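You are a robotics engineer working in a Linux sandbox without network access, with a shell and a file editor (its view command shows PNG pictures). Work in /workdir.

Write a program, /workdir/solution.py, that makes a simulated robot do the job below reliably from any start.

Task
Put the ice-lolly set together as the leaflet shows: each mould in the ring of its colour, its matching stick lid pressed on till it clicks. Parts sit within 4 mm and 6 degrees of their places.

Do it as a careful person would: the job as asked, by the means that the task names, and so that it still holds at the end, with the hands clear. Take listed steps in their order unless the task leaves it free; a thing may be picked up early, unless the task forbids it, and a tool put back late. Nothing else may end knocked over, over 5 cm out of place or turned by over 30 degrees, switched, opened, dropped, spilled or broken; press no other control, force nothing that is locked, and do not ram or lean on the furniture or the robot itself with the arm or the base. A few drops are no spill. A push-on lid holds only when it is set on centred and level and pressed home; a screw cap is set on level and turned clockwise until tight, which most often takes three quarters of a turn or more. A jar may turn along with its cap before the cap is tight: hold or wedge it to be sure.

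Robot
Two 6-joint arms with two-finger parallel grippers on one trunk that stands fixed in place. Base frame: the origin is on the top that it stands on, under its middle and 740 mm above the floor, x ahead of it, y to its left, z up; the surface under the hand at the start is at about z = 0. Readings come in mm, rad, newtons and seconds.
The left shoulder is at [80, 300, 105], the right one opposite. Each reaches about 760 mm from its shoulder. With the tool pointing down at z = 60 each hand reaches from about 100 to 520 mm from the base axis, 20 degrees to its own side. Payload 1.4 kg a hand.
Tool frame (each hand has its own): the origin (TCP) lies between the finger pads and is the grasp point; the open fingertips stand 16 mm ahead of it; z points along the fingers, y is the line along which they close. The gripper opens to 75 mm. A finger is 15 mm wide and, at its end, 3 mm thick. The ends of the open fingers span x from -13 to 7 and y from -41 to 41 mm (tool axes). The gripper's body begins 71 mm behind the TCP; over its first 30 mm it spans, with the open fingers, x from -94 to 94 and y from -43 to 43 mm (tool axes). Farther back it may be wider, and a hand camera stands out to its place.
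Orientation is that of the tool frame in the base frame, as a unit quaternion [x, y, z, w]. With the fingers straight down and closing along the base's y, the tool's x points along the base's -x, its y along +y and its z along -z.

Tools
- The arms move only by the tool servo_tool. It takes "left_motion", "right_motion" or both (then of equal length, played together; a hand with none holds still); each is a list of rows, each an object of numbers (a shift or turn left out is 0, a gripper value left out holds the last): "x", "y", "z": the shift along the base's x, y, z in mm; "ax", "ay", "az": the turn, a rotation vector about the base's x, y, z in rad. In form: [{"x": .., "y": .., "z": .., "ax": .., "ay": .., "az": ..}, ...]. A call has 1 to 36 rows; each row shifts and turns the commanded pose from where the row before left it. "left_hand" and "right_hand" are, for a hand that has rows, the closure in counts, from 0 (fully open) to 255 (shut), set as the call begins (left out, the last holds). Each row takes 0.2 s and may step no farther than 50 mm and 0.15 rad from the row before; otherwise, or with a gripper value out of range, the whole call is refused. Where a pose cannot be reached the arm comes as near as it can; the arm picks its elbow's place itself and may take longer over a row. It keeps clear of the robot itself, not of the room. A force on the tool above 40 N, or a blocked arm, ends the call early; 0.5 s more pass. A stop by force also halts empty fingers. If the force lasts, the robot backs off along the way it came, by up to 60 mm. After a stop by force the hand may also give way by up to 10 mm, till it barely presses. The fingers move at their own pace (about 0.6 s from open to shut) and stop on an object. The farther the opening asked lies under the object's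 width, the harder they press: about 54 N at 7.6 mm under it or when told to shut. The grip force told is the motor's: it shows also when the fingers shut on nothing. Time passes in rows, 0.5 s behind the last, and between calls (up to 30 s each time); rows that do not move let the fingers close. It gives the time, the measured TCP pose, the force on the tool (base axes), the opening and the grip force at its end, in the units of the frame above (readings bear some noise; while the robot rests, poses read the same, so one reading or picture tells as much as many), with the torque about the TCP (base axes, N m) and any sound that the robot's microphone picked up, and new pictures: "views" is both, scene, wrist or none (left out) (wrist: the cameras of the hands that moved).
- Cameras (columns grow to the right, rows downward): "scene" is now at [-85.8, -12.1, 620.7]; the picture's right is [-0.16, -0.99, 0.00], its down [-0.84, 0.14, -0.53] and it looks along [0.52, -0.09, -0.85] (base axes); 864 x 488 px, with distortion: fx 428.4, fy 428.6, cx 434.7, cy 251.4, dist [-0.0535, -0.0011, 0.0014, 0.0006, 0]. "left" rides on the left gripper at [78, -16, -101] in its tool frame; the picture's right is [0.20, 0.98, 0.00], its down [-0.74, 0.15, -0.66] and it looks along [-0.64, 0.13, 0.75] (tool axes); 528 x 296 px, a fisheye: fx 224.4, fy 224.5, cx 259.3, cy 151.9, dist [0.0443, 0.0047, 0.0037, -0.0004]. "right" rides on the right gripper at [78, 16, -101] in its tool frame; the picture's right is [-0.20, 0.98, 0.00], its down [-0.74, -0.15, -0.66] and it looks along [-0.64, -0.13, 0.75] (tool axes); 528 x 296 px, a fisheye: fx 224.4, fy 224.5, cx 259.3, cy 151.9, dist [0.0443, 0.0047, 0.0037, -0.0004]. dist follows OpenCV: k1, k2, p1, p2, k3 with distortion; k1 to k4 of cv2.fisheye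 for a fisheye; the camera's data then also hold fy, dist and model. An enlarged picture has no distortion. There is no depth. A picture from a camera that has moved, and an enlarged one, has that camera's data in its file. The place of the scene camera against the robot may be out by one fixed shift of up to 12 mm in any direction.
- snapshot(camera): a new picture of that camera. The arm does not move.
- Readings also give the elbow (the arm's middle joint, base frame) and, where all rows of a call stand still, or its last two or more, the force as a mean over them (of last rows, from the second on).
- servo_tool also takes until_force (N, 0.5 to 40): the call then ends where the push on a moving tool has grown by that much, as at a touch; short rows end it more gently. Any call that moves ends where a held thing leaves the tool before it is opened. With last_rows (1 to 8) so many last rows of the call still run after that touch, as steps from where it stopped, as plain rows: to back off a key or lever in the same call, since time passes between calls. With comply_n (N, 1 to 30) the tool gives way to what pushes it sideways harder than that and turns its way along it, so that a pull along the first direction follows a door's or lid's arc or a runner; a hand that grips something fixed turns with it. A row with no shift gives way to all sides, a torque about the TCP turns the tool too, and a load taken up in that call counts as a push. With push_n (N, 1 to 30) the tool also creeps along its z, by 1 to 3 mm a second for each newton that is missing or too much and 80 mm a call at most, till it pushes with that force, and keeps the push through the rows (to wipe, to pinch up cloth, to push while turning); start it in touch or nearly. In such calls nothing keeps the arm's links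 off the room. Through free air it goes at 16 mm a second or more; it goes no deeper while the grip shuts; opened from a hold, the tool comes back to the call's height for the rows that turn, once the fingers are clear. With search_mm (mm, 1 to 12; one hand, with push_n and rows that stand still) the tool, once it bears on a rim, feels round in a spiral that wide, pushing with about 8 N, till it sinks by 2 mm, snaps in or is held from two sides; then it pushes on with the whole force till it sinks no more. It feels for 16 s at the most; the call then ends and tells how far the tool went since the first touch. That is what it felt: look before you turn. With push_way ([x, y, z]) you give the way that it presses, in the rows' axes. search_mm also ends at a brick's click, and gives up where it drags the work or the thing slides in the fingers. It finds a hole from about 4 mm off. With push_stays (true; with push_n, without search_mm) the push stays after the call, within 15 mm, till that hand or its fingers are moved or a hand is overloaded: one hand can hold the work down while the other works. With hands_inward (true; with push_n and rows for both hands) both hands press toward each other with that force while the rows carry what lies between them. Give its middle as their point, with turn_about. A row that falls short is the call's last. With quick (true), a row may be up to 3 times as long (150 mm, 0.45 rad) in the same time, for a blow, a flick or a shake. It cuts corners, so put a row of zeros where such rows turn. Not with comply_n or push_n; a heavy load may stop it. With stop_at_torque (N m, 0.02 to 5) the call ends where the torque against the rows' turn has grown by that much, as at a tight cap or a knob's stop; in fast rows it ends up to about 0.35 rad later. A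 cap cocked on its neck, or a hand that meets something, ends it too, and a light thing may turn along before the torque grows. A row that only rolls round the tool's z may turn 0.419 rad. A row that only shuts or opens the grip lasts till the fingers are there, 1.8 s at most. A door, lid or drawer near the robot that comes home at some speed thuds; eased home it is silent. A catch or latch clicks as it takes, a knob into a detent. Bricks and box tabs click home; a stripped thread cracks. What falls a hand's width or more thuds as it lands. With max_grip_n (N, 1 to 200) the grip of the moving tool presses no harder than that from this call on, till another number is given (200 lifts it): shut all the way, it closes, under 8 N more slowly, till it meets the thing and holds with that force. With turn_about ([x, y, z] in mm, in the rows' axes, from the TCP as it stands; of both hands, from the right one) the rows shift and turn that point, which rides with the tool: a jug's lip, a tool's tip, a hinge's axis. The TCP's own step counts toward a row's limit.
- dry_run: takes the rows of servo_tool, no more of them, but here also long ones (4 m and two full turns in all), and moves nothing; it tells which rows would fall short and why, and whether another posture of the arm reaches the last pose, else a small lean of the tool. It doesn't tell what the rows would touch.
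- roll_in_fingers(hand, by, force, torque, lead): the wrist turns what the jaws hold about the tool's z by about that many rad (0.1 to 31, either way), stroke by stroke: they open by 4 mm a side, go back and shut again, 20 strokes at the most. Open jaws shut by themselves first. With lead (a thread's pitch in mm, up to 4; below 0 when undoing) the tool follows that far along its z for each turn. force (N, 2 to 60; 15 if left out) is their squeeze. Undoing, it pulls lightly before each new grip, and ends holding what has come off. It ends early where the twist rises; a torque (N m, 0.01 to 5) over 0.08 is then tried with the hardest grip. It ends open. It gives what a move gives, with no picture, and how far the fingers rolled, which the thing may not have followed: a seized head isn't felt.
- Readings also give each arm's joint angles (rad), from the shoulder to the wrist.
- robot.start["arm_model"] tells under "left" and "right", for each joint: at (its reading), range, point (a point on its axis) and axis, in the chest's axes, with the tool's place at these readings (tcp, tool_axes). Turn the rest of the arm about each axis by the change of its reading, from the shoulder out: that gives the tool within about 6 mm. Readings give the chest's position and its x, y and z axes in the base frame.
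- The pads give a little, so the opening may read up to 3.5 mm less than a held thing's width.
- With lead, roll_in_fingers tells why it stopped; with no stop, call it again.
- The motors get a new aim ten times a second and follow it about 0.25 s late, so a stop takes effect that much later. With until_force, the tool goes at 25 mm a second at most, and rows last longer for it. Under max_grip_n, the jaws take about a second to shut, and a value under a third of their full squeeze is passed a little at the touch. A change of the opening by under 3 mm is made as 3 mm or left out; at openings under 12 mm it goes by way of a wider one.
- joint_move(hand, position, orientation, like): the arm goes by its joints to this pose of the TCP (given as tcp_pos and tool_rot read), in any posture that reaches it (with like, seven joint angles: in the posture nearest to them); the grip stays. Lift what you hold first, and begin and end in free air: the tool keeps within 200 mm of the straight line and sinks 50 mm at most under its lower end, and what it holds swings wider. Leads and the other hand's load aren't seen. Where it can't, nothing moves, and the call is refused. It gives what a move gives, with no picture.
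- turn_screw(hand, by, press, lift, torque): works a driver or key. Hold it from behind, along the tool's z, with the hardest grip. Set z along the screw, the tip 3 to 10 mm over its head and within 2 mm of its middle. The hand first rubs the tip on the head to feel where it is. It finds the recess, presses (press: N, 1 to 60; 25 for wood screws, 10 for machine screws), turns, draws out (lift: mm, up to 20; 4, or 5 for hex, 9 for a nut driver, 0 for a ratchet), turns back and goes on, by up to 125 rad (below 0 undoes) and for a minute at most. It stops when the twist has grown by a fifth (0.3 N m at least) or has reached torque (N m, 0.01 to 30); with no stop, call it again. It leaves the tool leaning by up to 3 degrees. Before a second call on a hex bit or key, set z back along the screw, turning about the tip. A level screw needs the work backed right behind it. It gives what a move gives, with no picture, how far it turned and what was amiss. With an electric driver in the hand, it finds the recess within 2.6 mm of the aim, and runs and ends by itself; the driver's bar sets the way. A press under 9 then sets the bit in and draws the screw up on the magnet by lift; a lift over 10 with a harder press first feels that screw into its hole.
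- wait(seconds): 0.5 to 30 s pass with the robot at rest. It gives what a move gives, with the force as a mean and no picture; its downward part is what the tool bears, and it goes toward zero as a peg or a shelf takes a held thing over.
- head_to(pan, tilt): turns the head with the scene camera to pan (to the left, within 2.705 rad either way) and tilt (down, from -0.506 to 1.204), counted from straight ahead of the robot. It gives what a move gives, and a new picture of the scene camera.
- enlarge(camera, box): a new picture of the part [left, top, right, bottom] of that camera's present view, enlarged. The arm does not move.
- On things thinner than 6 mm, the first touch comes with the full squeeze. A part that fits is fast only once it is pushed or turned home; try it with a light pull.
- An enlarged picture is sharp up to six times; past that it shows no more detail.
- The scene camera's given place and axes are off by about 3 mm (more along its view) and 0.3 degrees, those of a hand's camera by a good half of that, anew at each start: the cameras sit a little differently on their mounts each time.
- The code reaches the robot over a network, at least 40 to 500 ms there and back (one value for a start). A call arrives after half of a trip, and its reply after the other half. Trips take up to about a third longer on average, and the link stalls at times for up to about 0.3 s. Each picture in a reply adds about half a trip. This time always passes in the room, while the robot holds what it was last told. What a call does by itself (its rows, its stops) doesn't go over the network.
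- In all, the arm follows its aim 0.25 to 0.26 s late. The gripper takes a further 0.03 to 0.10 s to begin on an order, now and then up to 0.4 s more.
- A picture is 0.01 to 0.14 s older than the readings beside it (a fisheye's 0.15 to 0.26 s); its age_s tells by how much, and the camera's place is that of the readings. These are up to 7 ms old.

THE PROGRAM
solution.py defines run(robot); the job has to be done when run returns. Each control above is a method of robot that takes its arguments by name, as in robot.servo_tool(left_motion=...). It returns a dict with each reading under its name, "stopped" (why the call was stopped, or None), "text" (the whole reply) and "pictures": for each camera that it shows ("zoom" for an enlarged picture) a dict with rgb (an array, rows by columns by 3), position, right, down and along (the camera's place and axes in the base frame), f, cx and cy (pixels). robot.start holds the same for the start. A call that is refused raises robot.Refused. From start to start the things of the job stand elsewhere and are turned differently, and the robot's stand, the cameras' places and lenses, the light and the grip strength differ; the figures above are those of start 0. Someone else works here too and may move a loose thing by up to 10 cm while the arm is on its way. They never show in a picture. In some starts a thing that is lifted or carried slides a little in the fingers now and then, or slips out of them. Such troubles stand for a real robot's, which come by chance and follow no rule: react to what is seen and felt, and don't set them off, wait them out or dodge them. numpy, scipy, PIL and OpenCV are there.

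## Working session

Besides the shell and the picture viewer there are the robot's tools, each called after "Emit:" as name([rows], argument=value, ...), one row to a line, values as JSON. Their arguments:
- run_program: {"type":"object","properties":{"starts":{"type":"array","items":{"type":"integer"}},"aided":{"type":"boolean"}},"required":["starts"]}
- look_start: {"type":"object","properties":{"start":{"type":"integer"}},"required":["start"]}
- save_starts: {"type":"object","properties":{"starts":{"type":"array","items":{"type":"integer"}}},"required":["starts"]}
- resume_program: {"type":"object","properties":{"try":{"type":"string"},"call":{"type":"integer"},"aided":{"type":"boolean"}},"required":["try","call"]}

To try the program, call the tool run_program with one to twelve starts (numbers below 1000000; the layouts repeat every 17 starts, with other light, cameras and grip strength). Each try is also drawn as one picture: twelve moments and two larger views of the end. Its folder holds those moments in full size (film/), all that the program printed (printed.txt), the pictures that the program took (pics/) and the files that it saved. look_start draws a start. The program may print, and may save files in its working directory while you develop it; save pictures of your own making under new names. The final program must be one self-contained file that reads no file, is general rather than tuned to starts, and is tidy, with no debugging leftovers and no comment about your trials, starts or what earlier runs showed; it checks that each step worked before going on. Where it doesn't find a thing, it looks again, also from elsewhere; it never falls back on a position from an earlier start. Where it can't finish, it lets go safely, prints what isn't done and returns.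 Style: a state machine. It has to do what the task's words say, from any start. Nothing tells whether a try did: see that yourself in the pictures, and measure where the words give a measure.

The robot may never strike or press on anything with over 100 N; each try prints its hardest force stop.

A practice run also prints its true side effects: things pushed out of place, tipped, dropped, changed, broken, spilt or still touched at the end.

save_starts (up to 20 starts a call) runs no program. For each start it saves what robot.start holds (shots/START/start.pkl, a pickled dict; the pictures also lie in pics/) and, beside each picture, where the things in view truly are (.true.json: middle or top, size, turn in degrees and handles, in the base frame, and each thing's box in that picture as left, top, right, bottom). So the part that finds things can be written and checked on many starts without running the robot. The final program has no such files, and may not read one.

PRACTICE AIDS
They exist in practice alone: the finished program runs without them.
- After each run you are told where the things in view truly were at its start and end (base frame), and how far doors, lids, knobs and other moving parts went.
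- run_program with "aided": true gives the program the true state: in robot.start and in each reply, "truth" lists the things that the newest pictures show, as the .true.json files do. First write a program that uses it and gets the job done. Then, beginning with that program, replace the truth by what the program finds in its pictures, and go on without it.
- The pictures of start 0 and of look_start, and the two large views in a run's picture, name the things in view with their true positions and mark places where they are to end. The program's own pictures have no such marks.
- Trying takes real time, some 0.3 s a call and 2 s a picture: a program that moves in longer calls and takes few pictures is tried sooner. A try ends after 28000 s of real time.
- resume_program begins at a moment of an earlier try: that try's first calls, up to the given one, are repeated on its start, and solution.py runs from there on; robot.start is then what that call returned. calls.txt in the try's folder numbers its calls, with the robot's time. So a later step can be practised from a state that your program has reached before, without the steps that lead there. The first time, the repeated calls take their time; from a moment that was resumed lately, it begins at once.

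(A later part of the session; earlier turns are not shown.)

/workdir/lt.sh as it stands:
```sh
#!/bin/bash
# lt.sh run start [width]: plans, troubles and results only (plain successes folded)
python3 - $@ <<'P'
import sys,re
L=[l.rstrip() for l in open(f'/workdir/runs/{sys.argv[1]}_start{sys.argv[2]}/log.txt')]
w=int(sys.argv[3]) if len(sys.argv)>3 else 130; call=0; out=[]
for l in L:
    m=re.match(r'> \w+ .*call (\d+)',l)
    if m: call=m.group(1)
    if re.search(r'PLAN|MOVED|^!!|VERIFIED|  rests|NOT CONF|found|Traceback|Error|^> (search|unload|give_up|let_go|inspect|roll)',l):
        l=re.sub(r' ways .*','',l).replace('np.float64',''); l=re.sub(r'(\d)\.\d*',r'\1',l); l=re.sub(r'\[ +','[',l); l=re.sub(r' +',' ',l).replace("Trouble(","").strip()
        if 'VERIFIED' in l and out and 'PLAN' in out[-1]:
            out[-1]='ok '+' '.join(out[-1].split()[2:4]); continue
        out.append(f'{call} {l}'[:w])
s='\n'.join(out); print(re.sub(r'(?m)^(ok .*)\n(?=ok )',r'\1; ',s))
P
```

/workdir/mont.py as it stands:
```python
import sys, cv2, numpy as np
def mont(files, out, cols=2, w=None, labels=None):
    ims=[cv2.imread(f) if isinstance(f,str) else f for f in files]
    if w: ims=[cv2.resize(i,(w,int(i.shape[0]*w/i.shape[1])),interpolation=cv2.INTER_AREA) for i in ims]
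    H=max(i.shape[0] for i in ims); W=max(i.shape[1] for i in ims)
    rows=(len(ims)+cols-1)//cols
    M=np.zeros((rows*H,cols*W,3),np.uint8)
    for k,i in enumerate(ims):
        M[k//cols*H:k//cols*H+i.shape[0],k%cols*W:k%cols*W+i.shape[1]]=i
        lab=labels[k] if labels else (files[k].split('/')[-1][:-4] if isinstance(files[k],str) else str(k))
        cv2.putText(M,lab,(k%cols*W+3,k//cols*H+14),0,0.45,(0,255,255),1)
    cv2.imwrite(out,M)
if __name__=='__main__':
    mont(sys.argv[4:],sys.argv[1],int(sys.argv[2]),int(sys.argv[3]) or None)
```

Emit:
run_program(starts=[30,31,35,36,37,38,39,40], aided=true)

```text
start 30: the program ran to its end; ended at 1253 s after 585 calls; force stops 0; side effects: none; picture: runs/036_start30/film.png
truly, at the start (base frame, mm): steel lolly stand middle [326.0, 43.0, 34.0], turned 178.0 degrees; white rack plate middle [235.0, -321.0, 25.0], turned -99.0 degrees; green lolly mould middle [468.0, 426.0, 51.0], turned 84.0 degrees; purple lolly mould middle [489.0, 337.0, 51.0], turned -72.0 degrees; orange lolly mould middle [499.0, 78.0, 43.0], turned -37.0 degrees; yellow lolly mould middle [276.0, 425.0, 51.0], turned 176.0 degrees; red lolly mould middle [254.0, 342.0, 51.0], turned -24.0 degrees; blue lolly mould middle [315.0, 136.0, 25.0], turned 127.0 degrees; blue stick lid middle [498.0, -104.0, 24.0], turned -131.0 degrees; yellow stick lid middle [418.0, -324.0, 32.0], turned -131.0 degrees; orange stick lid middle [374.0, -185.0, 32.0], turned 92.0 degrees; green stick lid middle [357.0, -392.0, 32.0], turned -71.0 degrees; purple stick lid middle [418.0, -392.0, 56.0], turned -94.0 degrees; right mould board middle [377.0, -309.0, 32.0], turned -94.0 degrees; left mould board middle [375.0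, 325.0, 22.0], turned -90.0 degrees; small teal t-shirt middle [369.0, 549.0, 43.0], its own corners (two of the hem, then the upper outer ends) [[363.0, 614.0, 5.0], [372.0, 556.0, 5.0], [263.0, 513.0, 5.0], [444.0, 602.0, 5.0]], the middle of its top edge [347.0, 503.0, 12.0], 16% lying open
truly, at the end (base frame, mm): steel lolly stand middle [326.0, 43.0, 34.0], turned 178.0 degrees; white rack plate middle [325.0, 44.0, 67.0], turned 178.0 degrees; green lolly mould middle [391.0, 87.0, 55.0], turned 9.0 degrees; purple lolly mould middle [263.0, 91.0, 55.0], turned -146.0 degrees; orange lolly mould middle [323.0, -4.0, 55.0], turned -73.0 degrees; yellow lolly mould middle [259.0, 0.0, 55.0], turned 44.0 degrees; red lolly mould middle [388.0, -5.0, 55.0], turned -10.0 degrees; blue lolly mould middle [328.0, 90.0, 55.0], turned -178.0 degrees; blue stick lid middle [328.0, 90.0, 89.0], turned -56.0 degrees; yellow stick lid middle [259.0, 0.0, 89.0], turned -112.0 degrees; red stick lid middle [388.0, -5.0, 89.0], turned -32.0 degrees; orange stick lid middle [323.0, -4.0, 89.0], turned -111.0 degrees; green stick lid middle [391.0, 87.0, 89.0], turned 25.0 degrees; purple stick lid middle [263.0, 91.0, 89.0], turned -7.0 degrees
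calls 585 undone 0 carries 23 troubles 2 real 817s cpu 108s

start 31: the program ran to its end; ended at 1259 s after 530 calls; force stops 0; side effects: none; picture: runs/036_start31/film.png
truly, at the start (base frame, mm): steel lolly stand middle [270.0, -52.0, 34.0], turned -87.0 degrees; white rack plate middle [222.0, -385.0, 25.0], turned 99.0 degrees; green lolly mould middle [469.0, 308.0, 51.0], turned -39.0 degrees; purple lolly mould middle [458.0, 386.0, 51.0], turned -33.0 degrees; orange lolly mould middle [476.0, 109.0, 43.0], turned -160.0 degrees; yellow lolly mould middle [217.0, 326.0, 51.0], turned -152.0 degrees; red lolly mould middle [218.0, 243.0, 51.0], turned -179.0 degrees; blue lolly mould middle [427.0, 241.0, 51.0], turned -12.0 degrees; blue stick lid middle [450.0, 40.0, 24.0], turned 53.0 degrees; yellow stick lid middle [476.0, -578.0, 24.0], turned 148.0 degrees; red stick lid middle [369.0, -540.0, 24.0], turned -107.0 degrees; orange stick lid middle [444.0, -160.0, 24.0], turned -161.0 degrees; green stick lid middle [372.0, -335.0, 56.0], turned -90.0 degrees; purple stick lid middle [372.0, -415.0, 56.0], turned -90.0 degrees; left mould board middle [325.0, 275.0, 22.0], turned -90.0 degrees; right mould board middle [325.0, -335.0, 32.0], turned -90.0 degrees
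truly, at the end (base frame, mm): steel lolly stand middle [270.0, -52.0, 34.0], turned -87.0 degrees; white rack plate middle [270.0, -53.0, 67.0], turned -87.0 degrees; green lolly mould middle [222.0, 9.0, 55.0], turned -106.0 degrees; purple lolly mould middle [229.0, -119.0, 55.0], turned 174.0 degrees; orange lolly mould middle [317.0, -51.0, 55.0], turned 167.0 degrees; yellow lolly mould middle [321.0, -114.0, 55.0], turned 78.0 degrees; red lolly mould middle [314.0, 15.0, 55.0], turned 84.0 degrees; blue lolly mould middle [224.0, -56.0, 55.0], turned -132.0 degrees; blue stick lid middle [224.0, -56.0, 89.0], turned 137.0 degrees; yellow stick lid middle [321.0, -114.0, 89.0], turned -174.0 degrees; red stick lid middle [313.0, 15.0, 89.0], turned -8.0 degrees; orange stick lid middle [317.0, -51.0, 89.0], turned -133.0 degrees; green stick lid middle [222.0, 9.0, 89.0], turned -14.0 degrees; purple stick lid middle [229.0, -119.0, 89.0], turned -45.0 degrees
calls 530 undone 0 carries 19 troubles 2 real 739s cpu 47s

start 35: the program ran to its end; ended at 1267 s after 659 calls; force stops 0; side effects: none; picture: runs/036_start35/film.png
truly, at the start (base frame, mm): steel lolly stand middle [345.0, -80.0, 34.0], turned -90.0 degrees; white rack plate middle [214.0, -420.0, 25.0], turned 96.0 degrees; green lolly mould middle [313.0, 87.0, 51.0], turned -12.0 degrees; purple lolly mould middle [415.0, 225.0, 51.0], turned -90.0 degrees; orange lolly mould middle [415.0, 145.0, 51.0], turned -90.0 degrees; yellow lolly mould middle [266.0, 187.0, 51.0], turned 157.0 degrees; red lolly mould middle [330.0, 225.0, 51.0], turned -90.0 degrees; blue lolly mould middle [497.0, 242.0, 51.0], turned 142.0 degrees; blue stick lid middle [524.0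, -21.0, 24.0], turned 42.0 degrees; yellow stick lid middle [560.0, -406.0, 24.0], turned -38.0 degrees; red stick lid middle [497.0, -465.0, 56.0], turned -90.0 degrees; orange stick lid middle [550.0, -159.0, 24.0], turned -52.0 degrees; green stick lid middle [423.0, -470.0, 30.0], turned 162.0 degrees; purple stick lid middle [553.0, -535.0, 24.0], turned -2.0 degrees; left mould board middle [375.0, 225.0, 22.0], turned -90.0 degrees; small teal t-shirt middle [369.0, 449.0, 43.0], its own corners (two of the hem, then the upper outer ends) [[363.0, 514.0, 5.0], [372.0, 456.0, 5.0], [263.0, 413.0, 5.0], [444.0, 502.0, 5.0]], the middle of its top edge [347.0, 403.0, 12.0], 16% lying open
truly, at the end (base frame, mm): steel lolly stand middle [345.0, -80.0, 34.0], turned -90.0 degrees; white rack plate middle [346.0, -80.0, 67.0], turned -90.0 degrees; green lolly mould middle [300.0, -16.0, 55.0], turned -42.0 degrees; purple lolly mould middle [300.0, -144.0, 55.0], turned -130.0 degrees; orange lolly mould middle [393.0, -81.0, 55.0], turned -105.0 degrees; yellow lolly mould middle [391.0, -144.0, 55.0], turned 102.0 degrees; red lolly mould middle [392.0, -16.0, 55.0], turned -85.0 degrees; blue lolly mould middle [301.0, -81.0, 55.0], turned 105.0 degrees; blue stick lid middle [301.0, -81.0, 89.0], turned 100.0 degrees; yellow stick lid middle [391.0, -144.0, 89.0], turned -108.0 degrees; red stick lid middle [392.0, -16.0, 89.0], turned -13.0 degrees; orange stick lid middle [393.0, -81.0, 89.0], turned 176.0 degrees; green stick lid middle [300.0, -16.0, 89.0], turned -79.0 degrees; purple stick lid middle [300.0, -144.0, 89.0], turned -27.0 degrees
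calls 659 undone 0 carries 25 troubles 4 real 820s cpu 81s

start 36: the program ran to its end; ended at 1149 s after 497 calls; force stops 0; side effects: none; picture: runs/036_start36/film.png
truly, at the start (base frame, mm): steel lolly stand middle [299.0, -79.0, 34.0], turned 76.0 degrees; white rack plate middle [255.0, -432.0, 25.0], turned 83.0 degrees; green lolly mould middle [528.0, 210.0, 51.0], turned -115.0 degrees; purple lolly mould middle [415.0, 225.0, 51.0], turned -90.0 degrees; orange lolly mould middle [511.0, 135.0, 51.0], turned -95.0 degrees; yellow lolly mould middle [266.0, 303.0, 51.0], turned 177.0 degrees; red lolly mould middle [245.0, 218.0, 51.0], turned 81.0 degrees; blue lolly mould middle [330.0, 145.0, 51.0], turned -90.0 degrees; blue stick lid middle [554.0, -152.0, 17.0], turned -128.0 degrees; yellow stick lid middle [494.0, -377.0, 56.0], turned -90.0 degrees; red stick lid middle [552.0, -438.0, 24.0], turned -24.0 degrees; orange stick lid middle [488.0, -110.0, 24.0], turned -173.0 degrees; green stick lid middle [419.0, -378.0, 56.0], turned -90.0 degrees; purple stick lid middle [467.0, -536.0, 24.0], turned -24.0 degrees; left mould board middle [375.0, 225.0, 22.0], turned -90.0 degrees; small teal t-shirt middle [369.0, 449.0, 43.0], its own corners (two of the hem, then the upper outer ends) [[363.0, 514.0, 5.0], [372.0, 456.0, 5.0], [263.0, 413.0, 5.0], [444.0, 502.0, 5.0]], the middle of its top edge [347.0, 403.0, 12.0], 16% lying open
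truly, at the end (base frame, mm): steel lolly stand middle [299.0, -79.0, 34.0], turned 76.0 degrees; white rack plate middle [299.0, -79.0, 67.0], turned 77.0 degrees; green lolly mould middle [329.0, -151.0, 55.0], turned -169.0 degrees; purple lolly mould middle [360.0, -27.0, 55.0], turned -128.0 degrees; orange lolly mould middle [255.0, -67.0, 55.0], turned -128.0 degrees; yellow lolly mould middle [271.0, -5.0, 55.0], turned 58.0 degrees; red lolly mould middle [240.0, -130.0, 55.0], turned -29.0 degrees; blue lolly mould middle [344.0, -90.0, 55.0], turned -123.0 degrees; blue stick lid middle [344.0, -90.0, 89.0], turned -8.0 degrees; yellow stick lid middle [271.0, -5.0, 89.0], turned -15.0 degrees; red stick lid middle [240.0, -130.0, 89.0], turned -119.0 degrees; orange stick lid middle [255.0, -67.0, 89.0], turned -108.0 degrees; green stick lid middle [329.0, -151.0, 89.0], turned -47.0 degrees; purple stick lid middle [360.0, -27.0, 89.0], turned 123.0 degrees
calls 497 undone 0 carries 18 troubles 1 real 718s cpu 61s

start 37: the program ran to its end; ended at 884 s after 435 calls; force stops 0; side effects: none; picture: runs/036_start37/film.png
truly, at the start (base frame, mm): steel lolly stand middle [351.0, -1.0, 34.0], turned 169.0 degrees; white rack plate middle [204.0, -303.0, 25.0], turned -90.0 degrees; green lolly mould middle [451.0, 339.0, 51.0], turned -43.0 degrees; purple lolly mould middle [456.0, 230.0, 51.0], turned 78.0 degrees; orange lolly mould middle [419.0, 161.0, 51.0], turned -140.0 degrees; yellow lolly mould middle [189.0, 376.0, 51.0], turned 124.0 degrees; red lolly mould middle [175.0, 234.0, 51.0], turned -69.0 degrees; blue lolly mould middle [280.0, 195.0, 51.0], turned -90.0 degrees; blue stick lid middle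 [445.0, -156.0, 24.0], turned 114.0 degrees; yellow stick lid middle [573.0, -418.0, 24.0], turned -109.0 degrees; red stick lid middle [404.0, -399.0, 56.0], turned -100.0 degrees; orange stick lid middle [357.0, -229.0, 56.0], turned -100.0 degrees; green stick lid middle [343.0, -308.0, 56.0], turned -100.0 degrees; purple stick lid middle [330.0, -386.0, 56.0], turned -100.0 degrees; right mould board middle [297.0, -300.0, 32.0], turned -100.0 degrees; left mould board middle [325.0, 275.0, 22.0], turned -90.0 degrees
truly, at the end (base frame, mm): steel lolly stand middle [351.0, -1.0, 34.0], turned 169.0 degrees; white rack plate middle [352.0, -1.0, 67.0], turned 169.0 degrees; green lolly mould middle [424.0, 33.0, 55.0], turned -86.0 degrees; purple lolly mould middle [297.0, 56.0, 55.0], turned 36.0 degrees; orange lolly mould middle [344.0, -46.0, 55.0], turned -175.0 degrees; yellow lolly mould middle [279.0, -33.0, 55.0], turned -28.0 degrees; red lolly mould middle [406.0, -57.0, 55.0], turned 179.0 degrees; blue lolly mould middle [360.0, 45.0, 55.0], turned -78.0 degrees; blue stick lid middle [360.0, 45.0, 89.0], turned -43.0 degrees; yellow stick lid middle [279.0, -33.0, 89.0], turned 145.0 degrees; red stick lid middle [406.0, -57.0, 89.0], turned -45.0 degrees; orange stick lid middle [344.0, -46.0, 89.0], turned -52.0 degrees; green stick lid middle [424.0, 33.0, 89.0], turned 3.0 degrees; purple stick lid middle [297.0, 56.0, 89.0], turned -63.0 degrees
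calls 435 undone 0 carries 15 troubles 1 real 578s cpu 41s

start 38: the program ran to its end; ended at 1034 s after 458 calls; force stops 0; side effects: none; picture: runs/036_start38/film.png
truly, at the start (base frame, mm): steel lolly stand middle [376.0, -162.0, 34.0], turned -145.0 degrees; white rack plate middle [249.0, -478.0, 25.0], turned 110.0 degrees; green lolly mould middle [415.0, 205.0, 51.0], turned -90.0 degrees; purple lolly mould middle [488.0, 108.0, 51.0], turned -165.0 degrees; orange lolly mould middle [415.0, 45.0, 51.0], turned -90.0 degrees; yellow lolly mould middle [330.0, 205.0, 51.0], turned -90.0 degrees; red lolly mould middle [244.0, 202.0, 51.0], turned -163.0 degrees; blue lolly mould middle [495.0, 181.0, 51.0], turned 52.0 degrees; blue stick lid middle [545.0, -233.0, 24.0], turned -82.0 degrees; yellow stick lid middle [580.0, -459.0, 17.0], turned 73.0 degrees; red stick lid middle [497.0, -565.0, 56.0], turned -90.0 degrees; orange stick lid middle [422.0, -405.0, 56.0], turned -90.0 degrees; green stick lid middle [422.0, -485.0, 56.0], turned -90.0 degrees; purple stick lid middle [422.0, -565.0, 56.0], turned -90.0 degrees; small teal t-shirt middle [366.0, 349.0, 42.0], its own corners (two of the hem, then the upper outer ends) [[363.0, 414.0, 5.0], [372.0, 356.0, 5.0], [263.0, 313.0, 5.0], [444.0, 402.0, 5.0]], the middle of its top edge [346.0, 303.0, 12.0], 17% lying open; washing basket middle [355.0, 355.0, 45.0], turned 180.0 degrees
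truly, at the end (base frame, mm): steel lolly stand middle [376.0, -162.0, 34.0], turned -145.0 degrees; white rack plate middle [375.0, -163.0, 67.0], turned -145.0 degrees; green lolly mould middle [402.0, -88.0, 55.0], turned -103.0 degrees; purple lolly mould middle [297.0, -161.0, 55.0], turned 140.0 degrees; orange lolly mould middle [403.0, -200.0, 55.0], turned -143.0 degrees; yellow lolly mould middle [350.0, -236.0, 55.0], turned -75.0 degrees; red lolly mould middle [455.0, -164.0, 55.0], turned 134.0 degrees; blue lolly mould middle [349.0, -126.0, 55.0], turned -4.0 degrees; blue stick lid middle [349.0, -126.0, 89.0], turned -133.0 degrees; yellow stick lid middle [350.0, -236.0, 89.0], turned -63.0 degrees; red stick lid middle [455.0, -164.0, 89.0], turned -39.0 degrees; orange stick lid middle [403.0, -200.0, 89.0], turned -58.0 degrees; green stick lid middle [402.0, -88.0, 89.0], turned -31.0 degrees; purple stick lid middle [297.0, -161.0, 89.0], turned 0.0 degrees
calls 458 undone 0 carries 16 troubles 0 real 654s cpu 42s

start 39: the program ran to its end; ended at 1607 s after 707 calls; force stops 0; side effects: none; picture: runs/036_start39/film.png
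truly, at the start (base frame, mm): steel lolly stand middle [373.0, -196.0, 34.0], turned 173.0 degrees; white rack plate middle [242.0, -512.0, 25.0], turned 167.0 degrees; green lolly mould middle [415.0, 205.0, 51.0], turned -90.0 degrees; purple lolly mould middle [415.0, 125.0, 51.0], turned -90.0 degrees; orange lolly mould middle [428.0, -88.0, 23.0], turned -16.0 degrees; yellow lolly mould middle [238.0, 176.0, 51.0], turned -16.0 degrees; red lolly mould middle [206.0, 91.0, 43.0], turned 131.0 degrees; blue lolly mould middle [481.0, 103.0, 51.0], turned -148.0 degrees; blue stick lid middle [497.0, -405.0, 56.0], turned -90.0 degrees; yellow stick lid middle [497.0, -485.0, 56.0], turned -90.0 degrees; red stick lid middle [545.0, -653.0, 24.0], turned -96.0 degrees; orange stick lid middle [514.0, -221.0, 17.0], turned -157.0 degrees; green stick lid middle [422.0, -485.0, 56.0], turned -90.0 degrees; purple stick lid middle [414.0, -651.0, 24.0], turned -130.0 degrees; small teal t-shirt middle [369.0, 349.0, 42.0], its own corners (two of the hem, then the upper outer ends) [[363.0, 414.0, 5.0], [372.0, 356.0, 5.0], [263.0, 313.0, 5.0], [444.0, 402.0, 5.0]], the middle of its top edge [347.0, 303.0, 12.0], 17% lying open; washing basket middle [355.0, 355.0, 45.0], turned 180.0 degrees
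truly, at the end (base frame, mm): steel lolly stand middle [373.0, -196.0, 34.0], turned 173.0 degrees; white rack plate middle [373.0, -196.0, 67.0], turned 174.0 degrees; green lolly mould middle [441.0, -159.0, 55.0], turned -129.0 degrees; purple lolly mould middle [316.0, -143.0, 55.0], turned -111.0 degrees; orange lolly mould middle [369.0, -243.0, 55.0], turned 159.0 degrees; yellow lolly mould middle [305.0, -234.0, 55.0], turned -112.0 degrees; red lolly mould middle [432.0, -249.0, 55.0], turned 64.0 degrees; blue lolly mould middle [379.0, -150.0, 55.0], turned -89.0 degrees; blue stick lid middle [379.0, -150.0, 89.0], turned -53.0 degrees; yellow stick lid middle [305.0, -234.0, 89.0], turned -82.0 degrees; red stick lid middle [432.0, -249.0, 89.0], turned 153.0 degrees; orange stick lid middle [369.0, -243.0, 89.0], turned 179.0 degrees; green stick lid middle [441.0, -159.0, 89.0], turned -26.0 degrees; purple stick lid middle [316.0, -143.0, 89.0], turned 129.0 degrees
calls 707 undone 0 carries 22 troubles 13 real 994s cpu 69s

start 40: the program ran to its end; ended at 1293 s after 584 calls; force stops 0; side effects: none; picture: runs/036_start40/film.png
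truly, at the start (base frame, mm): steel lolly stand middle [329.0, 45.0, 34.0], turned -26.0 degrees; white rack plate middle [269.0, -388.0, 25.0], turned -80.0 degrees; green lolly mould middle [483.0, 336.0, 51.0], turned -59.0 degrees; purple lolly mould middle [415.0, 325.0, 51.0], turned -90.0 degrees; orange lolly mould middle [515.0, 208.0, 51.0], turned 155.0 degrees; yellow lolly mould middle [257.0, 266.0, 51.0], turned 123.0 degrees; red lolly mould middle [265.0, 419.0, 51.0], turned -145.0 degrees; blue lolly mould middle [330.0, 245.0, 51.0], turned -90.0 degrees; blue stick lid middle [555.0, -106.0, 24.0], turned 81.0 degrees; yellow stick lid middle [482.0, -294.0, 56.0], turned -91.0 degrees; red stick lid middle [414.0, -521.0, 24.0], turned 132.0 degrees; orange stick lid middle [517.0, 31.0, 24.0], turned 2.0 degrees; green stick lid middle [407.0, -293.0, 56.0], turned -91.0 degrees; purple stick lid middle [404.0, -487.0, 24.0], turned -109.0 degrees; right mould board middle [360.0, -292.0, 32.0], turned -91.0 degrees; left mould board middle [375.0, 325.0, 22.0], turned -90.0 degrees
truly, at the end (base frame, mm): steel lolly stand middle [329.0, 45.0, 34.0], turned -26.0 degrees; white rack plate middle [330.0, 45.0, 67.0], turned -25.0 degrees; green lolly mould middle [253.0, 29.0, 55.0], turned -100.0 degrees; purple lolly mould middle [368.0, -23.0, 55.0], turned -131.0 degrees; orange lolly mould middle [351.0, 87.0, 55.0], turned 172.0 degrees; yellow lolly mould middle [408.0, 58.0, 55.0], turned 141.0 degrees; red lolly mould middle [291.0, 115.0, 55.0], turned 109.0 degrees; blue lolly mould middle [310.0, 4.0, 55.0], turned -115.0 degrees; blue stick lid middle [308.0, 1.0, 90.0], turned -9.0 degrees; yellow stick lid middle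 [408.0, 58.0, 89.0], turned -43.0 degrees; red stick lid middle [291.0, 115.0, 89.0], turned -164.0 degrees; orange stick lid middle [351.0, 87.0, 89.0], turned 128.0 degrees; green stick lid middle [253.0, 29.0, 89.0], turned -6.0 degrees; purple stick lid middle [368.0, -23.0, 89.0], turned -158.0 degrees
calls 584 undone 0 carries 20 troubles 5 real 807s cpu 68s
```

```bash
cd /workdir; for s in 40 39; do echo "== $s"; ./lt.sh 036 $s 170; done
```

```text
== 40
ok plate [269; ok yellow mould; ok orange mould; ok red mould; ok purple mould; ok blue mould; ok green mould; ok yellow lid
227 PLAN orange lid [517 30 24] t113 left w8 lean 128 r0 to [179 416 21 ] t112
242 rests orange lid [178 408 26] t113
ok orange lid
273 PLAN red lid [414 -520 23] t112 right w8 lean 90 r2 to [285 -291 28] t71
282 MOVED purple stick lid [404, -487, 24] -> [407, -470, 24] t 112 call 284
293 rests red lid [287 -298 26] t70
296 fit97 NOT CONFIRMED purple lid [404 -486 24] t112 ((153), (270))
297 fit98 NOT CONFIRMED purple lid [404 -486 24] t112 ((1092), (1929))
297 found purple lid [406 -469 24] t112
ok red lid
337 PLAN purple lid [406 -469 24] t112 right w16 lean -75 r1 to [163 -83 20] t71
353 MOVED purple stick lid [162, -82, 21] -> [163, -100, 24] t 112 call 354
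355 rests purple lid [163 -76 17] t71 unsure
358 fit113 NOT CONFIRMED purple lid [163 -76 17] t71 unsure ((1743), (2442))
358 found purple lid [164 -100 24] t113
367 PLAN purple lid [164 -100 24] t113 right w8 lean -97 r0 to [297 -83 21 ] t112
385 rests purple lid [303 -87 24] t112
388 PLAN purple lid [303 -87 24] t112 right w16 lean 75 r1 to SEAT
402 !! seat_lid 'the purple lid did not go down into its place')
429 VERIFIED purple lid [367 -24 89 ] t0
432 PLAN blue lid [555 -106 24] t113 right w8 lean -67 r1 to [151 -115 20] t71
450 rests blue lid [157 -111 18] t70
453 PLAN blue lid [157 -111 18] t70 right w16 lean 30 r0 to SEAT
458 !! approach 'the right arm was stopped: out of reach')
472 PLAN blue lid [157 -111 18] t70 right w16 lean 60 r0 to SEAT
477 !! approach 'the right arm was stopped: out of reach')
ok blue lid
520 PLAN green lid [408 -292 56 ] t0 right w16 lean 30 r0 to SEAT
532 MOVED green lolly mould [252, 31, 55] -> [249, 29, 61] t 21 call 538
532 MOVED green lolly mould [249, 29, 61] -> [254, 32, 55] t 0 call 539
542 MOVED white rack plate [329, 44, 67] -> [329, 42, 73] t 12 call 545
542 MOVED white rack plate [328, 41, 74] -> [330, 46, 67] t 0 call 548
542 !! press 'the green lid did not click')
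555 !! seat_lid 'the green lid did not go down into its place')
581 VERIFIED green lid [252 30 89 ] t0
== 39
38 > inspect orange lid call 38
38 found orange lid [515 -219 17 ] t71
ok plate [241; ok yellow mould
90 PLAN orange mould [428 -88 23] t73 right w36 lean -45 r1 to [183 -345 85 ] t0
106 rests orange mould [185 -350 39 ] t4
110 PLAN orange mould [185 -350 39 ] t4 right w42 lean 0 r0 to SEAT
124 !! seat_mould 'the orange mould did not go down into its place')
135 !! seat_mould 'the orange mould did not go down into its place')
146 !! seat_mould 'the orange mould did not go down into its place')
156 > unload orange mould call 156
163 MOVED orange lolly mould [166, -408, 44] -> [171, -402, 43] t 0 call 164
165 rests orange mould [175 -409 37] t6
169 PLAN orange mould [175 -409 37] t6 right w42 lean 30 r0 to SEAT
ok orange mould; ok red mould; ok purple mould; ok blue mould; ok green mould; ok yellow lid
334 PLAN orange lid [515 -219 17 ] t71 right w16 lean 75 r1 to SEAT
347 !! seat_lid 'the orange lid did not go down into its place')
363 !! seat_lid 'the right hand is caught on something')
369 !! seat_lid 'the orange lid did not go down into its place')
376 > unload orange lid call 376
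383 rests orange lid [166 119 11 ] t68
386 PLAN orange lid [166 119 11 ] t68 left w16 lean 60 r0 to SEAT
398 !! seat_lid 'the orange lid did not go down into its place')
411 !! seat_lid 'the orange lid did not go down into its place')
423 !! seat_lid 'the orange lid did not go down into its place')
433 > unload orange lid call 433
442 rests orange lid [165 189 12] t69
446 PLAN orange lid [165 189 12] t69 left w16 lean 68 r1 to SEAT
458 !! seat_lid 'the orange lid did not go down into its place')
472 !! seat_lid 'the orange lid did not go down into its place')
488 !! seat_lid 'the orange lid did not go down into its place')
499 > unload orange lid call 499
506 rests orange lid [184 -83 16] t70
ok orange lid
538 PLAN red lid [546 -653 24] t112 right w8 lean 90 r2 to [330 -459 28] t71
556 rests red lid [333 -456 24] t71
ok red lid
589 PLAN purple lid [414 -652 24] t112 right w8 lean -67 r1 to [144 -617 20] t71
598 !! carry 'the right arm was stopped: stopped in row 5 (right hand): the held thing left the tool; the commanded pose is now the measured one')
600 found purple lid [454 -650 24] t113 unsure
610 > inspect purple lid call 610
610 found purple lid [455 -649 24] t113
613 PLAN purple lid [455 -649 24] t113 right w43 lean 120 r1 to [297 -457 28] t71
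630 MOVED purple stick lid [283, -464, 30] -> [279, -463, 25] t 71 call 631
632 rests purple lid [279 -462 26] t71
ok purple lid; ok blue lid; ok green lid
```

```bash
cd /workdir && awk '/^> choose  call 520/,0' runs/036_start40/log.txt | cut -c1-230 | head -130
```

```text
> choose  call 520
  PLAN green lid [ 408.  -292.8   56. ] t0 right w16 lean 30 r0.4 to SEAT ways at [ 0.  0. 28.] z [0.5, 0.01, -0.87] [[-27, -1, 48]] [[0, 0, 66]] [[0, 0, 66]] [[-12, -25, 48]] cpu 0.2
> reach green lid call 520
   #521 t1162.4 r set_fingers 4 {'right_hand': 112} off [ 0.4  2.8 -1.4] 0.7d F [0.3, 0.2, 0.2] gap 42.3
   #522 t1168.4 r sweep 26  off [ 0.6 -0.4  1.5] 1.3d F [0.6, 1.2, 0.5] gap 42.3
  fit151 learn right doubt 7 miss -1.0 marks +1 q [ 0.  -0.1  1.9  0.8  0.  -0. ] err [-0.3 -0.   0.4 -2.7 -0.8  2. ] [-8.3 -1.4  0.4]
   #drift [ 0.6 -0.5  0. ]
  fit152 reach[0] green lid at [ 408.8 -291.3   63.4] t0.1 moved [ 0.8  1.5 -0.6] 0.2d n=162 share=0.88 | vs truth [ 1.8  0.7 -0.6] t0
> approach green lid call 524
   #525 t1173.3 r approach 15 {'until_force': 12} off [-0.8  2.7 -0.8] 0.7d F [1.8, 0.5, 0.1] gap 42.3
   #526 t1174.5 r settle 2  off [ 0.4 -1.2  0.4] 0.7d F [-0.1, 0.4, -0.4] gap 42.3
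   #527 t1175.7 r settle 2  off [-0.8 -0.2 -0.8] 0.5d F [1.3, 0.3, 1.0] gap 42.3
> grasp green lid call 527
   #528 t1177.5 r set_fingers 4 {'right_hand': 255} off [ 0.1 -0.2 -0.2] 0.2d F [-0.1, 0.0, 0.4] gap 13.2
   #529 t1181.5 r grasp 16  off [ 0.8 -0.   0.3] 0.3d F [-1.4, 0.4, -1.1] gap 13.2
   #drift [ 0.4 -0.6  0.1]
  fit153 measure_hold[0] green lid at [ 416.  -292.8  125.7] t1.4 moved [ 6.2 -1.5 -4. ] 1.3d n=126 share=0.56 | vs truth [ 8.2 -0.7 -5.3] t0
> carry green lid call 530
   #531 t1186.3 r sweep 17  off [-4.  -0.1  1.5] 1.0d F [-0.8, -0.9, -2.2] gap 13.2
   #drift [0.7 0.7 0.1]
  fit154 measure_hold[0] green lid at [249.8  34.4 163.9] t3.1 moved [ 1.   2.9 -0.9] 2.2d n=104 share=0.64 | vs truth [ 8.2  6.7 -4.1] t2
> seat_lid green lid call 532
   #533 t1188.5 r bring 4  off [-2.4  2.1 -0.4] 0.8d F [1.0, -0.3, 0.8] gap 13.2
   #534 t1189.8 r settle 2  off [1.2 1.3 1. ] 0.8d F [-1.4, -2.0, -1.8] gap 13.2
   #535 t1191.0 r settle 2  off [ 1.2  0.6 -0.7] 0.4d F [-0.6, -0.9, -1.8] gap 13.2
   #536 t1192.2 r settle 2  off [1.2 0.6 0.2] 0.1d F [-1.2, -1.7, -1.5] gap 13.4
  fit155 measure_hold[0] green lid at [251.9  30.6 157.4] t0.3 moved [-0.6 -1.   0.2] 0.3d n=178 share=0.62 | vs truth [ 7.9  6.7 -4.6] t4
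  fit156 seat_lid green mould at [254.2  31.2  97.7] t0.1 moved [2.8 0.2 0.7] 0.1d n=83 share=0.61 | vs truth [2.2 0.2 0.2] t0
  MOVED green lolly mould [252.0, 31.0, 55.0] -> [249.0, 29.0, 61.0] t 21 call 538
   #538 t1196.1 r bring 12  off [0.1 2.6 1.7] 1.2d F [0.5, 0.2, 0.6] gap 14.6
  MOVED green lolly mould [249.0, 29.0, 61.0] -> [254.0, 32.0, 55.0] t 0 call 539
   #539 t1197.3 r settle 2  off [-2.  -1.8 -0.2] 0.8d F [-0.2, -1.8, -1.5] gap 14.6
   #540 t1198.5 r settle 2  off [-1.2 -2.5 -0.6] 1.0d F [0.4, 0.9, -0.1] gap 14.6
   #541 t1199.7 r settle 2  off [-0.7 -1.7 -0. ] 0.8d F [-0.1, -0.5, -0.4] gap 14.6
   #542 t1201.9 r bring 7 {'until_force': 14} off [ 0.3 -0.   0.5] 0.2d F [-0.9, -1.5, 0.7] gap 14.6
> press green lid call 542
   #543 t1203.3 r push 3  off [3.9 5.4 5.2] 2.2d F [-0.6, -0.6, 12.4] gap 14.6 T [-0.14, 0.09, -0.04] [([253.0, 31.0, 55.0], 2), ([238.0, 5.0, 103.0], 39)]
   #544 t1204.7 r push 3  off [5.9 8.6 9.6] 3.6d F [-1.3, -2.7, 16.6] gap 14.6 T [-0.15, 0.11, 0.03] [([251.0, 29.0, 55.0], 7), ([235.0, 0.0, 102.0], 40)]
  MOVED white rack plate [329.0, 44.0, 67.0] -> [329.0, 42.0, 73.0] t 12 call 545
   #545 t1206.1 r push 3  off [3.2 4.4 4.1] 1.7d F [0.0, -0.4, 4.8] gap 14.6 T [0.02, 0.06, 0.05] [([252.0, 29.0, 55.0], 29), ([228.0, -11.0, 93.0], 44)]
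   #546 t1207.4 r push 3  off [7.1 9.5 5.8] 3.4d F [0.0, 0.8, 9.6] gap 14.6 T [0.0, -0.01, 0.02] [([252.0, 30.0, 54.0], 33), ([227.0, -13.0, 90.0], 45)]
   #547 t1208.8 r push 3  off [10.9 15.3  8. ] 5.2d F [0.0, 0.7, 14.1] gap 14.6 T [-0.03, 0.03, 0.01] [([252.0, 30.0, 53.0], 35), ([226.0, -15.0, 88.0], 45)]
  MOVED white rack plate [328.0, 41.0, 74.0] -> [330.0, 46.0, 67.0] t 0 call 548
   #548 t1210.8 r push 6  off [-1.3 -0.7 -2.9] 1.2d F [0.1, 0.4, 0.1] gap 14.6 T [0.02, 0.04, -0.01] [([253.0, 30.0, 56.0], 16), ([238.0, 6.0, 100.0], 40)]
!! press Trouble('the green lid did not click')
PRINT press: the green lid did not click
> recover green lid call 548
   #549 t1214.6 r recover 15  off [2.3 0.5 0.1] 0.4d F [0.2, -0.6, -0.5] gap 14.6
> check  call 549
   #550 t1221.2 r sweep 29  off [ 2.6  3.7 -1.8] 0.8d F [-0.7, 0.2, -0.2] gap 14.6
> choose  call 551
> carry green lid call 551
   #552 t1228.6 r sweep 30  off [2.6 2.4 0.1] 1.2d F [-1.1, -1.5, -1.2] gap 14.6
   #drift [0.5 0.6 0.2]
  fit157 measure_hold[3] green lid at [245.9  15.9 175.4] t34.2 moved [ -9.9 -17.8  12.1] 34.7d n=149 share=0.79 | vs truth [ 3.1  1.8 -0.3] t38
> carry green lid call 553
   #554 t1232.4 r sweep 12  off [-1.3  1.  -1.5] 1.0d F [1.2, 1.3, 0.5] gap 14.6
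  fit158 measure_hold[0] green lid at [251.3  32.1 161. ] t0.6 moved [-0.   0.  -0.6] 0.1d n=133 share=0.80 | vs truth [2.3 2.1 1. ] t5
> seat_lid green lid call 555
   #556 t1235.6 r bring 9  off [-0.5 -0.2 -1.8] 1.1d F [0.8, 1.2, 0.9] gap 14.6
   #557 t1236.8 r settle 2  off [ 0.1  0.1 -1.7] 0.3d F [-0.5, -0.6, -0.6] gap 14.6
   #558 t1238.0 r settle 2  off [-0.5  0.5 -1.7] 0.2d F [-0.3, -1.4, -0.9] gap 14.6
   #559 t1239.2 r settle 2  off [0.2 0.8 0.2] 0.5d F [0.0, -0.7, -1.1] gap 14.6
   #drift [0.7 1.3 0.8]
  fit159 measure_hold[0] green lid at [252.4  33.4 130.4] t0.7 moved [0.6 1.5 1.1] 0.4d n=199 share=0.73 | vs truth [2.5 3.5 1.4] t4
  fit160 seat_lid green mould at [249.4  23.6 101.3] t0.1 moved [-2.  -7.4  4.3] 0.1d n=49 share=0.29 | vs truth [-3.5 -6.4  2.8] t15
   #561 t1242.0 r bring 7  off [-1.4  0.6  2.5] 0.6d F [1.1, -0.1, -0.9] gap 14.6
   #562 t1243.2 r settle 2  off [-0.9  1.   1.5] 0.8d F [0.9, 0.9, 1.4] gap 14.6
   #563 t1244.4 r settle 2  off [0.3 0.2 1.3] 0.6d F [0.7, -0.1, 1.4] gap 14.6
   #564 t1245.6 r settle 2  off [1.  1.6 0.3] 0.5d F [-1.1, -0.7, 0.5] gap 14.6
   #565 t1247.8 r bring 7 {'until_force': 14} off [5.9 6.1 9. ] 2.6d F [2.0, 1.0, 4.1] gap 14.6
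!! seat_lid Trouble('the green lid did not go down into its place')
PRINT seat_lid: the green lid did not go down into its place
> recover green lid call 565
   #566 t1251.8 r recover 16  off [0.9 1.4 0.2] 0.5d F [-0.6, -0.2, -0.5] gap 14.6
> check  call 566
   #567 t1258.0 r sweep 27  off [ 4.6  2.6 -2.2] 1.2d F [-0.2, -0.8, -1.3] gap 14.6
> choose  call 568
> carry green lid call 568
   #569 t1264.8 r sweep 27  off [1.  1.2 1.8] 1.5d F [-0.4, -0.7, -0.8] gap 14.6
   #drift [0.2 0.9 0.2]
  fit161 measure_hold[0] green lid at [253.1  31.  163.9] t1.2 moved [-0.8 -1.5 -1. ] 0.9d n=120 share=0.71 | vs truth [1.3 2.  0.9] t5
> seat_lid green lid call 570
   #571 t1267.0 r bring 4  off [-1.2  0.6 -0.6] 0.5d F [0.1, 0.0, -0.2] gap 14.6
   #572 t1268.2 r settle 2  off [ 0.3 -0.  -0.8] 0.7d F [-1.3, 0.2, -0.8] gap 14.6
   #573 t1269.4 r settle 2  off [-0.4 -0.  -0.8] 0.2d F [-0.3, 0.4, -1.1] gap 14.6
   #drift [1.  1.4 1.2]
  fit162 measure_hold[0] green lid at [251.9  31.2 157.5] t1.5 moved [1.1 0.2 1.3] 1.6d n=131 share=0.76 | vs truth [2.9 0.  1.5] t4
  fit163 seat_lid green mould at [255.9  29.6  98.3] t0.2 moved [ 4.5 -1.5  1.3] 0.2d n=95 share=0.98 | vs truth [2.7 0.6 0.8] t0
   #575 t1273.2 r bring 12  off [-0.1  0.5 -0.1] 0.3d F [0.4, 0.1, 0.8] gap 14.6
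   #576 t1275.4 r bring 7 {'until_force': 14} off [0.9 3.5 2.3] 1.6d F [0.8, -0.4, 3.0] gap 14.6
> press green lid call 576
   #577 t1277.0 r push 4  off [ 5.6 13.5 17.1] 6.2d F [-0.6, -1.7, 7.0] gap 14.6 T [0.0, -0.01, -0.02] [([253.0, 30.0, 55.0], 1), ([253.0, 32.0, 90.0], 1)]
   #578 t1278.6 r push 4  off [11.4 22.1 27.1] 9.5d F [-0.3, 0.4, 11.6] gap 14.6 T [0.12, -0.03, -0.05] [([253.0, 31.0, 54.0], 1), ([253.0, 31.0, 89.0], 1)] ** None ['heard: snap']
   #579 t1280.6 r push 6  off [-1.4  3.   1.3] 1.0d F [0.7, -0.4, -1.7] gap 14.6 T [0.04, -0.02, 0.02] [([253.0, 30.0, 55.0], 1), ([253.0, 31.0, 90.0], 1)]
> release green lid call 579
   #580 t1282.4 r set_fingers 4 {'right_hand': 112} off [-0.7  2.6  2. ] 1.1d F [0.8, 0.3, 0.4] gap 41.7
   #581 t1285.9 r release 13  off [0.9 2.3 1.7] 0.7d F [1.0, 0.0, 0.9] gap 41.7
> verify green lid call 581
   #582 t1292.0 r sweep 27  off [ 3.7  3.7 -3.7] 0.8d F [0.0, -0.3, -0.3] gap 41.7
  fit164 judge plate at [330.1  44.6  56.2] t0.3 moved [-0.1 -0.3  0.2] 0.7d n=559 share=0.70 | vs truth [ 0.1 -0.4  0.2] t0
  fit165 judge green lid at [254.2  29.   97.9] t0.4 moved [ 1.5 -1.   0.9] 0.4d n=129 share=0.68 | vs truth [1.1 0.1 0.9] t0
  VERIFIED green lid [252.6  30.   89. ] t0
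> check  call 583
> choose  call 584
> finish green lid call 584
```

```bash
cd /workdir/runs/036_start40 && python3 ../../mont.py ../../v/a.png 3 520 fit152.jpg fit153.jpg fit154.jpg fit155.jpg fit158.jpg fit162.jpg
```

```text
(no output)
```

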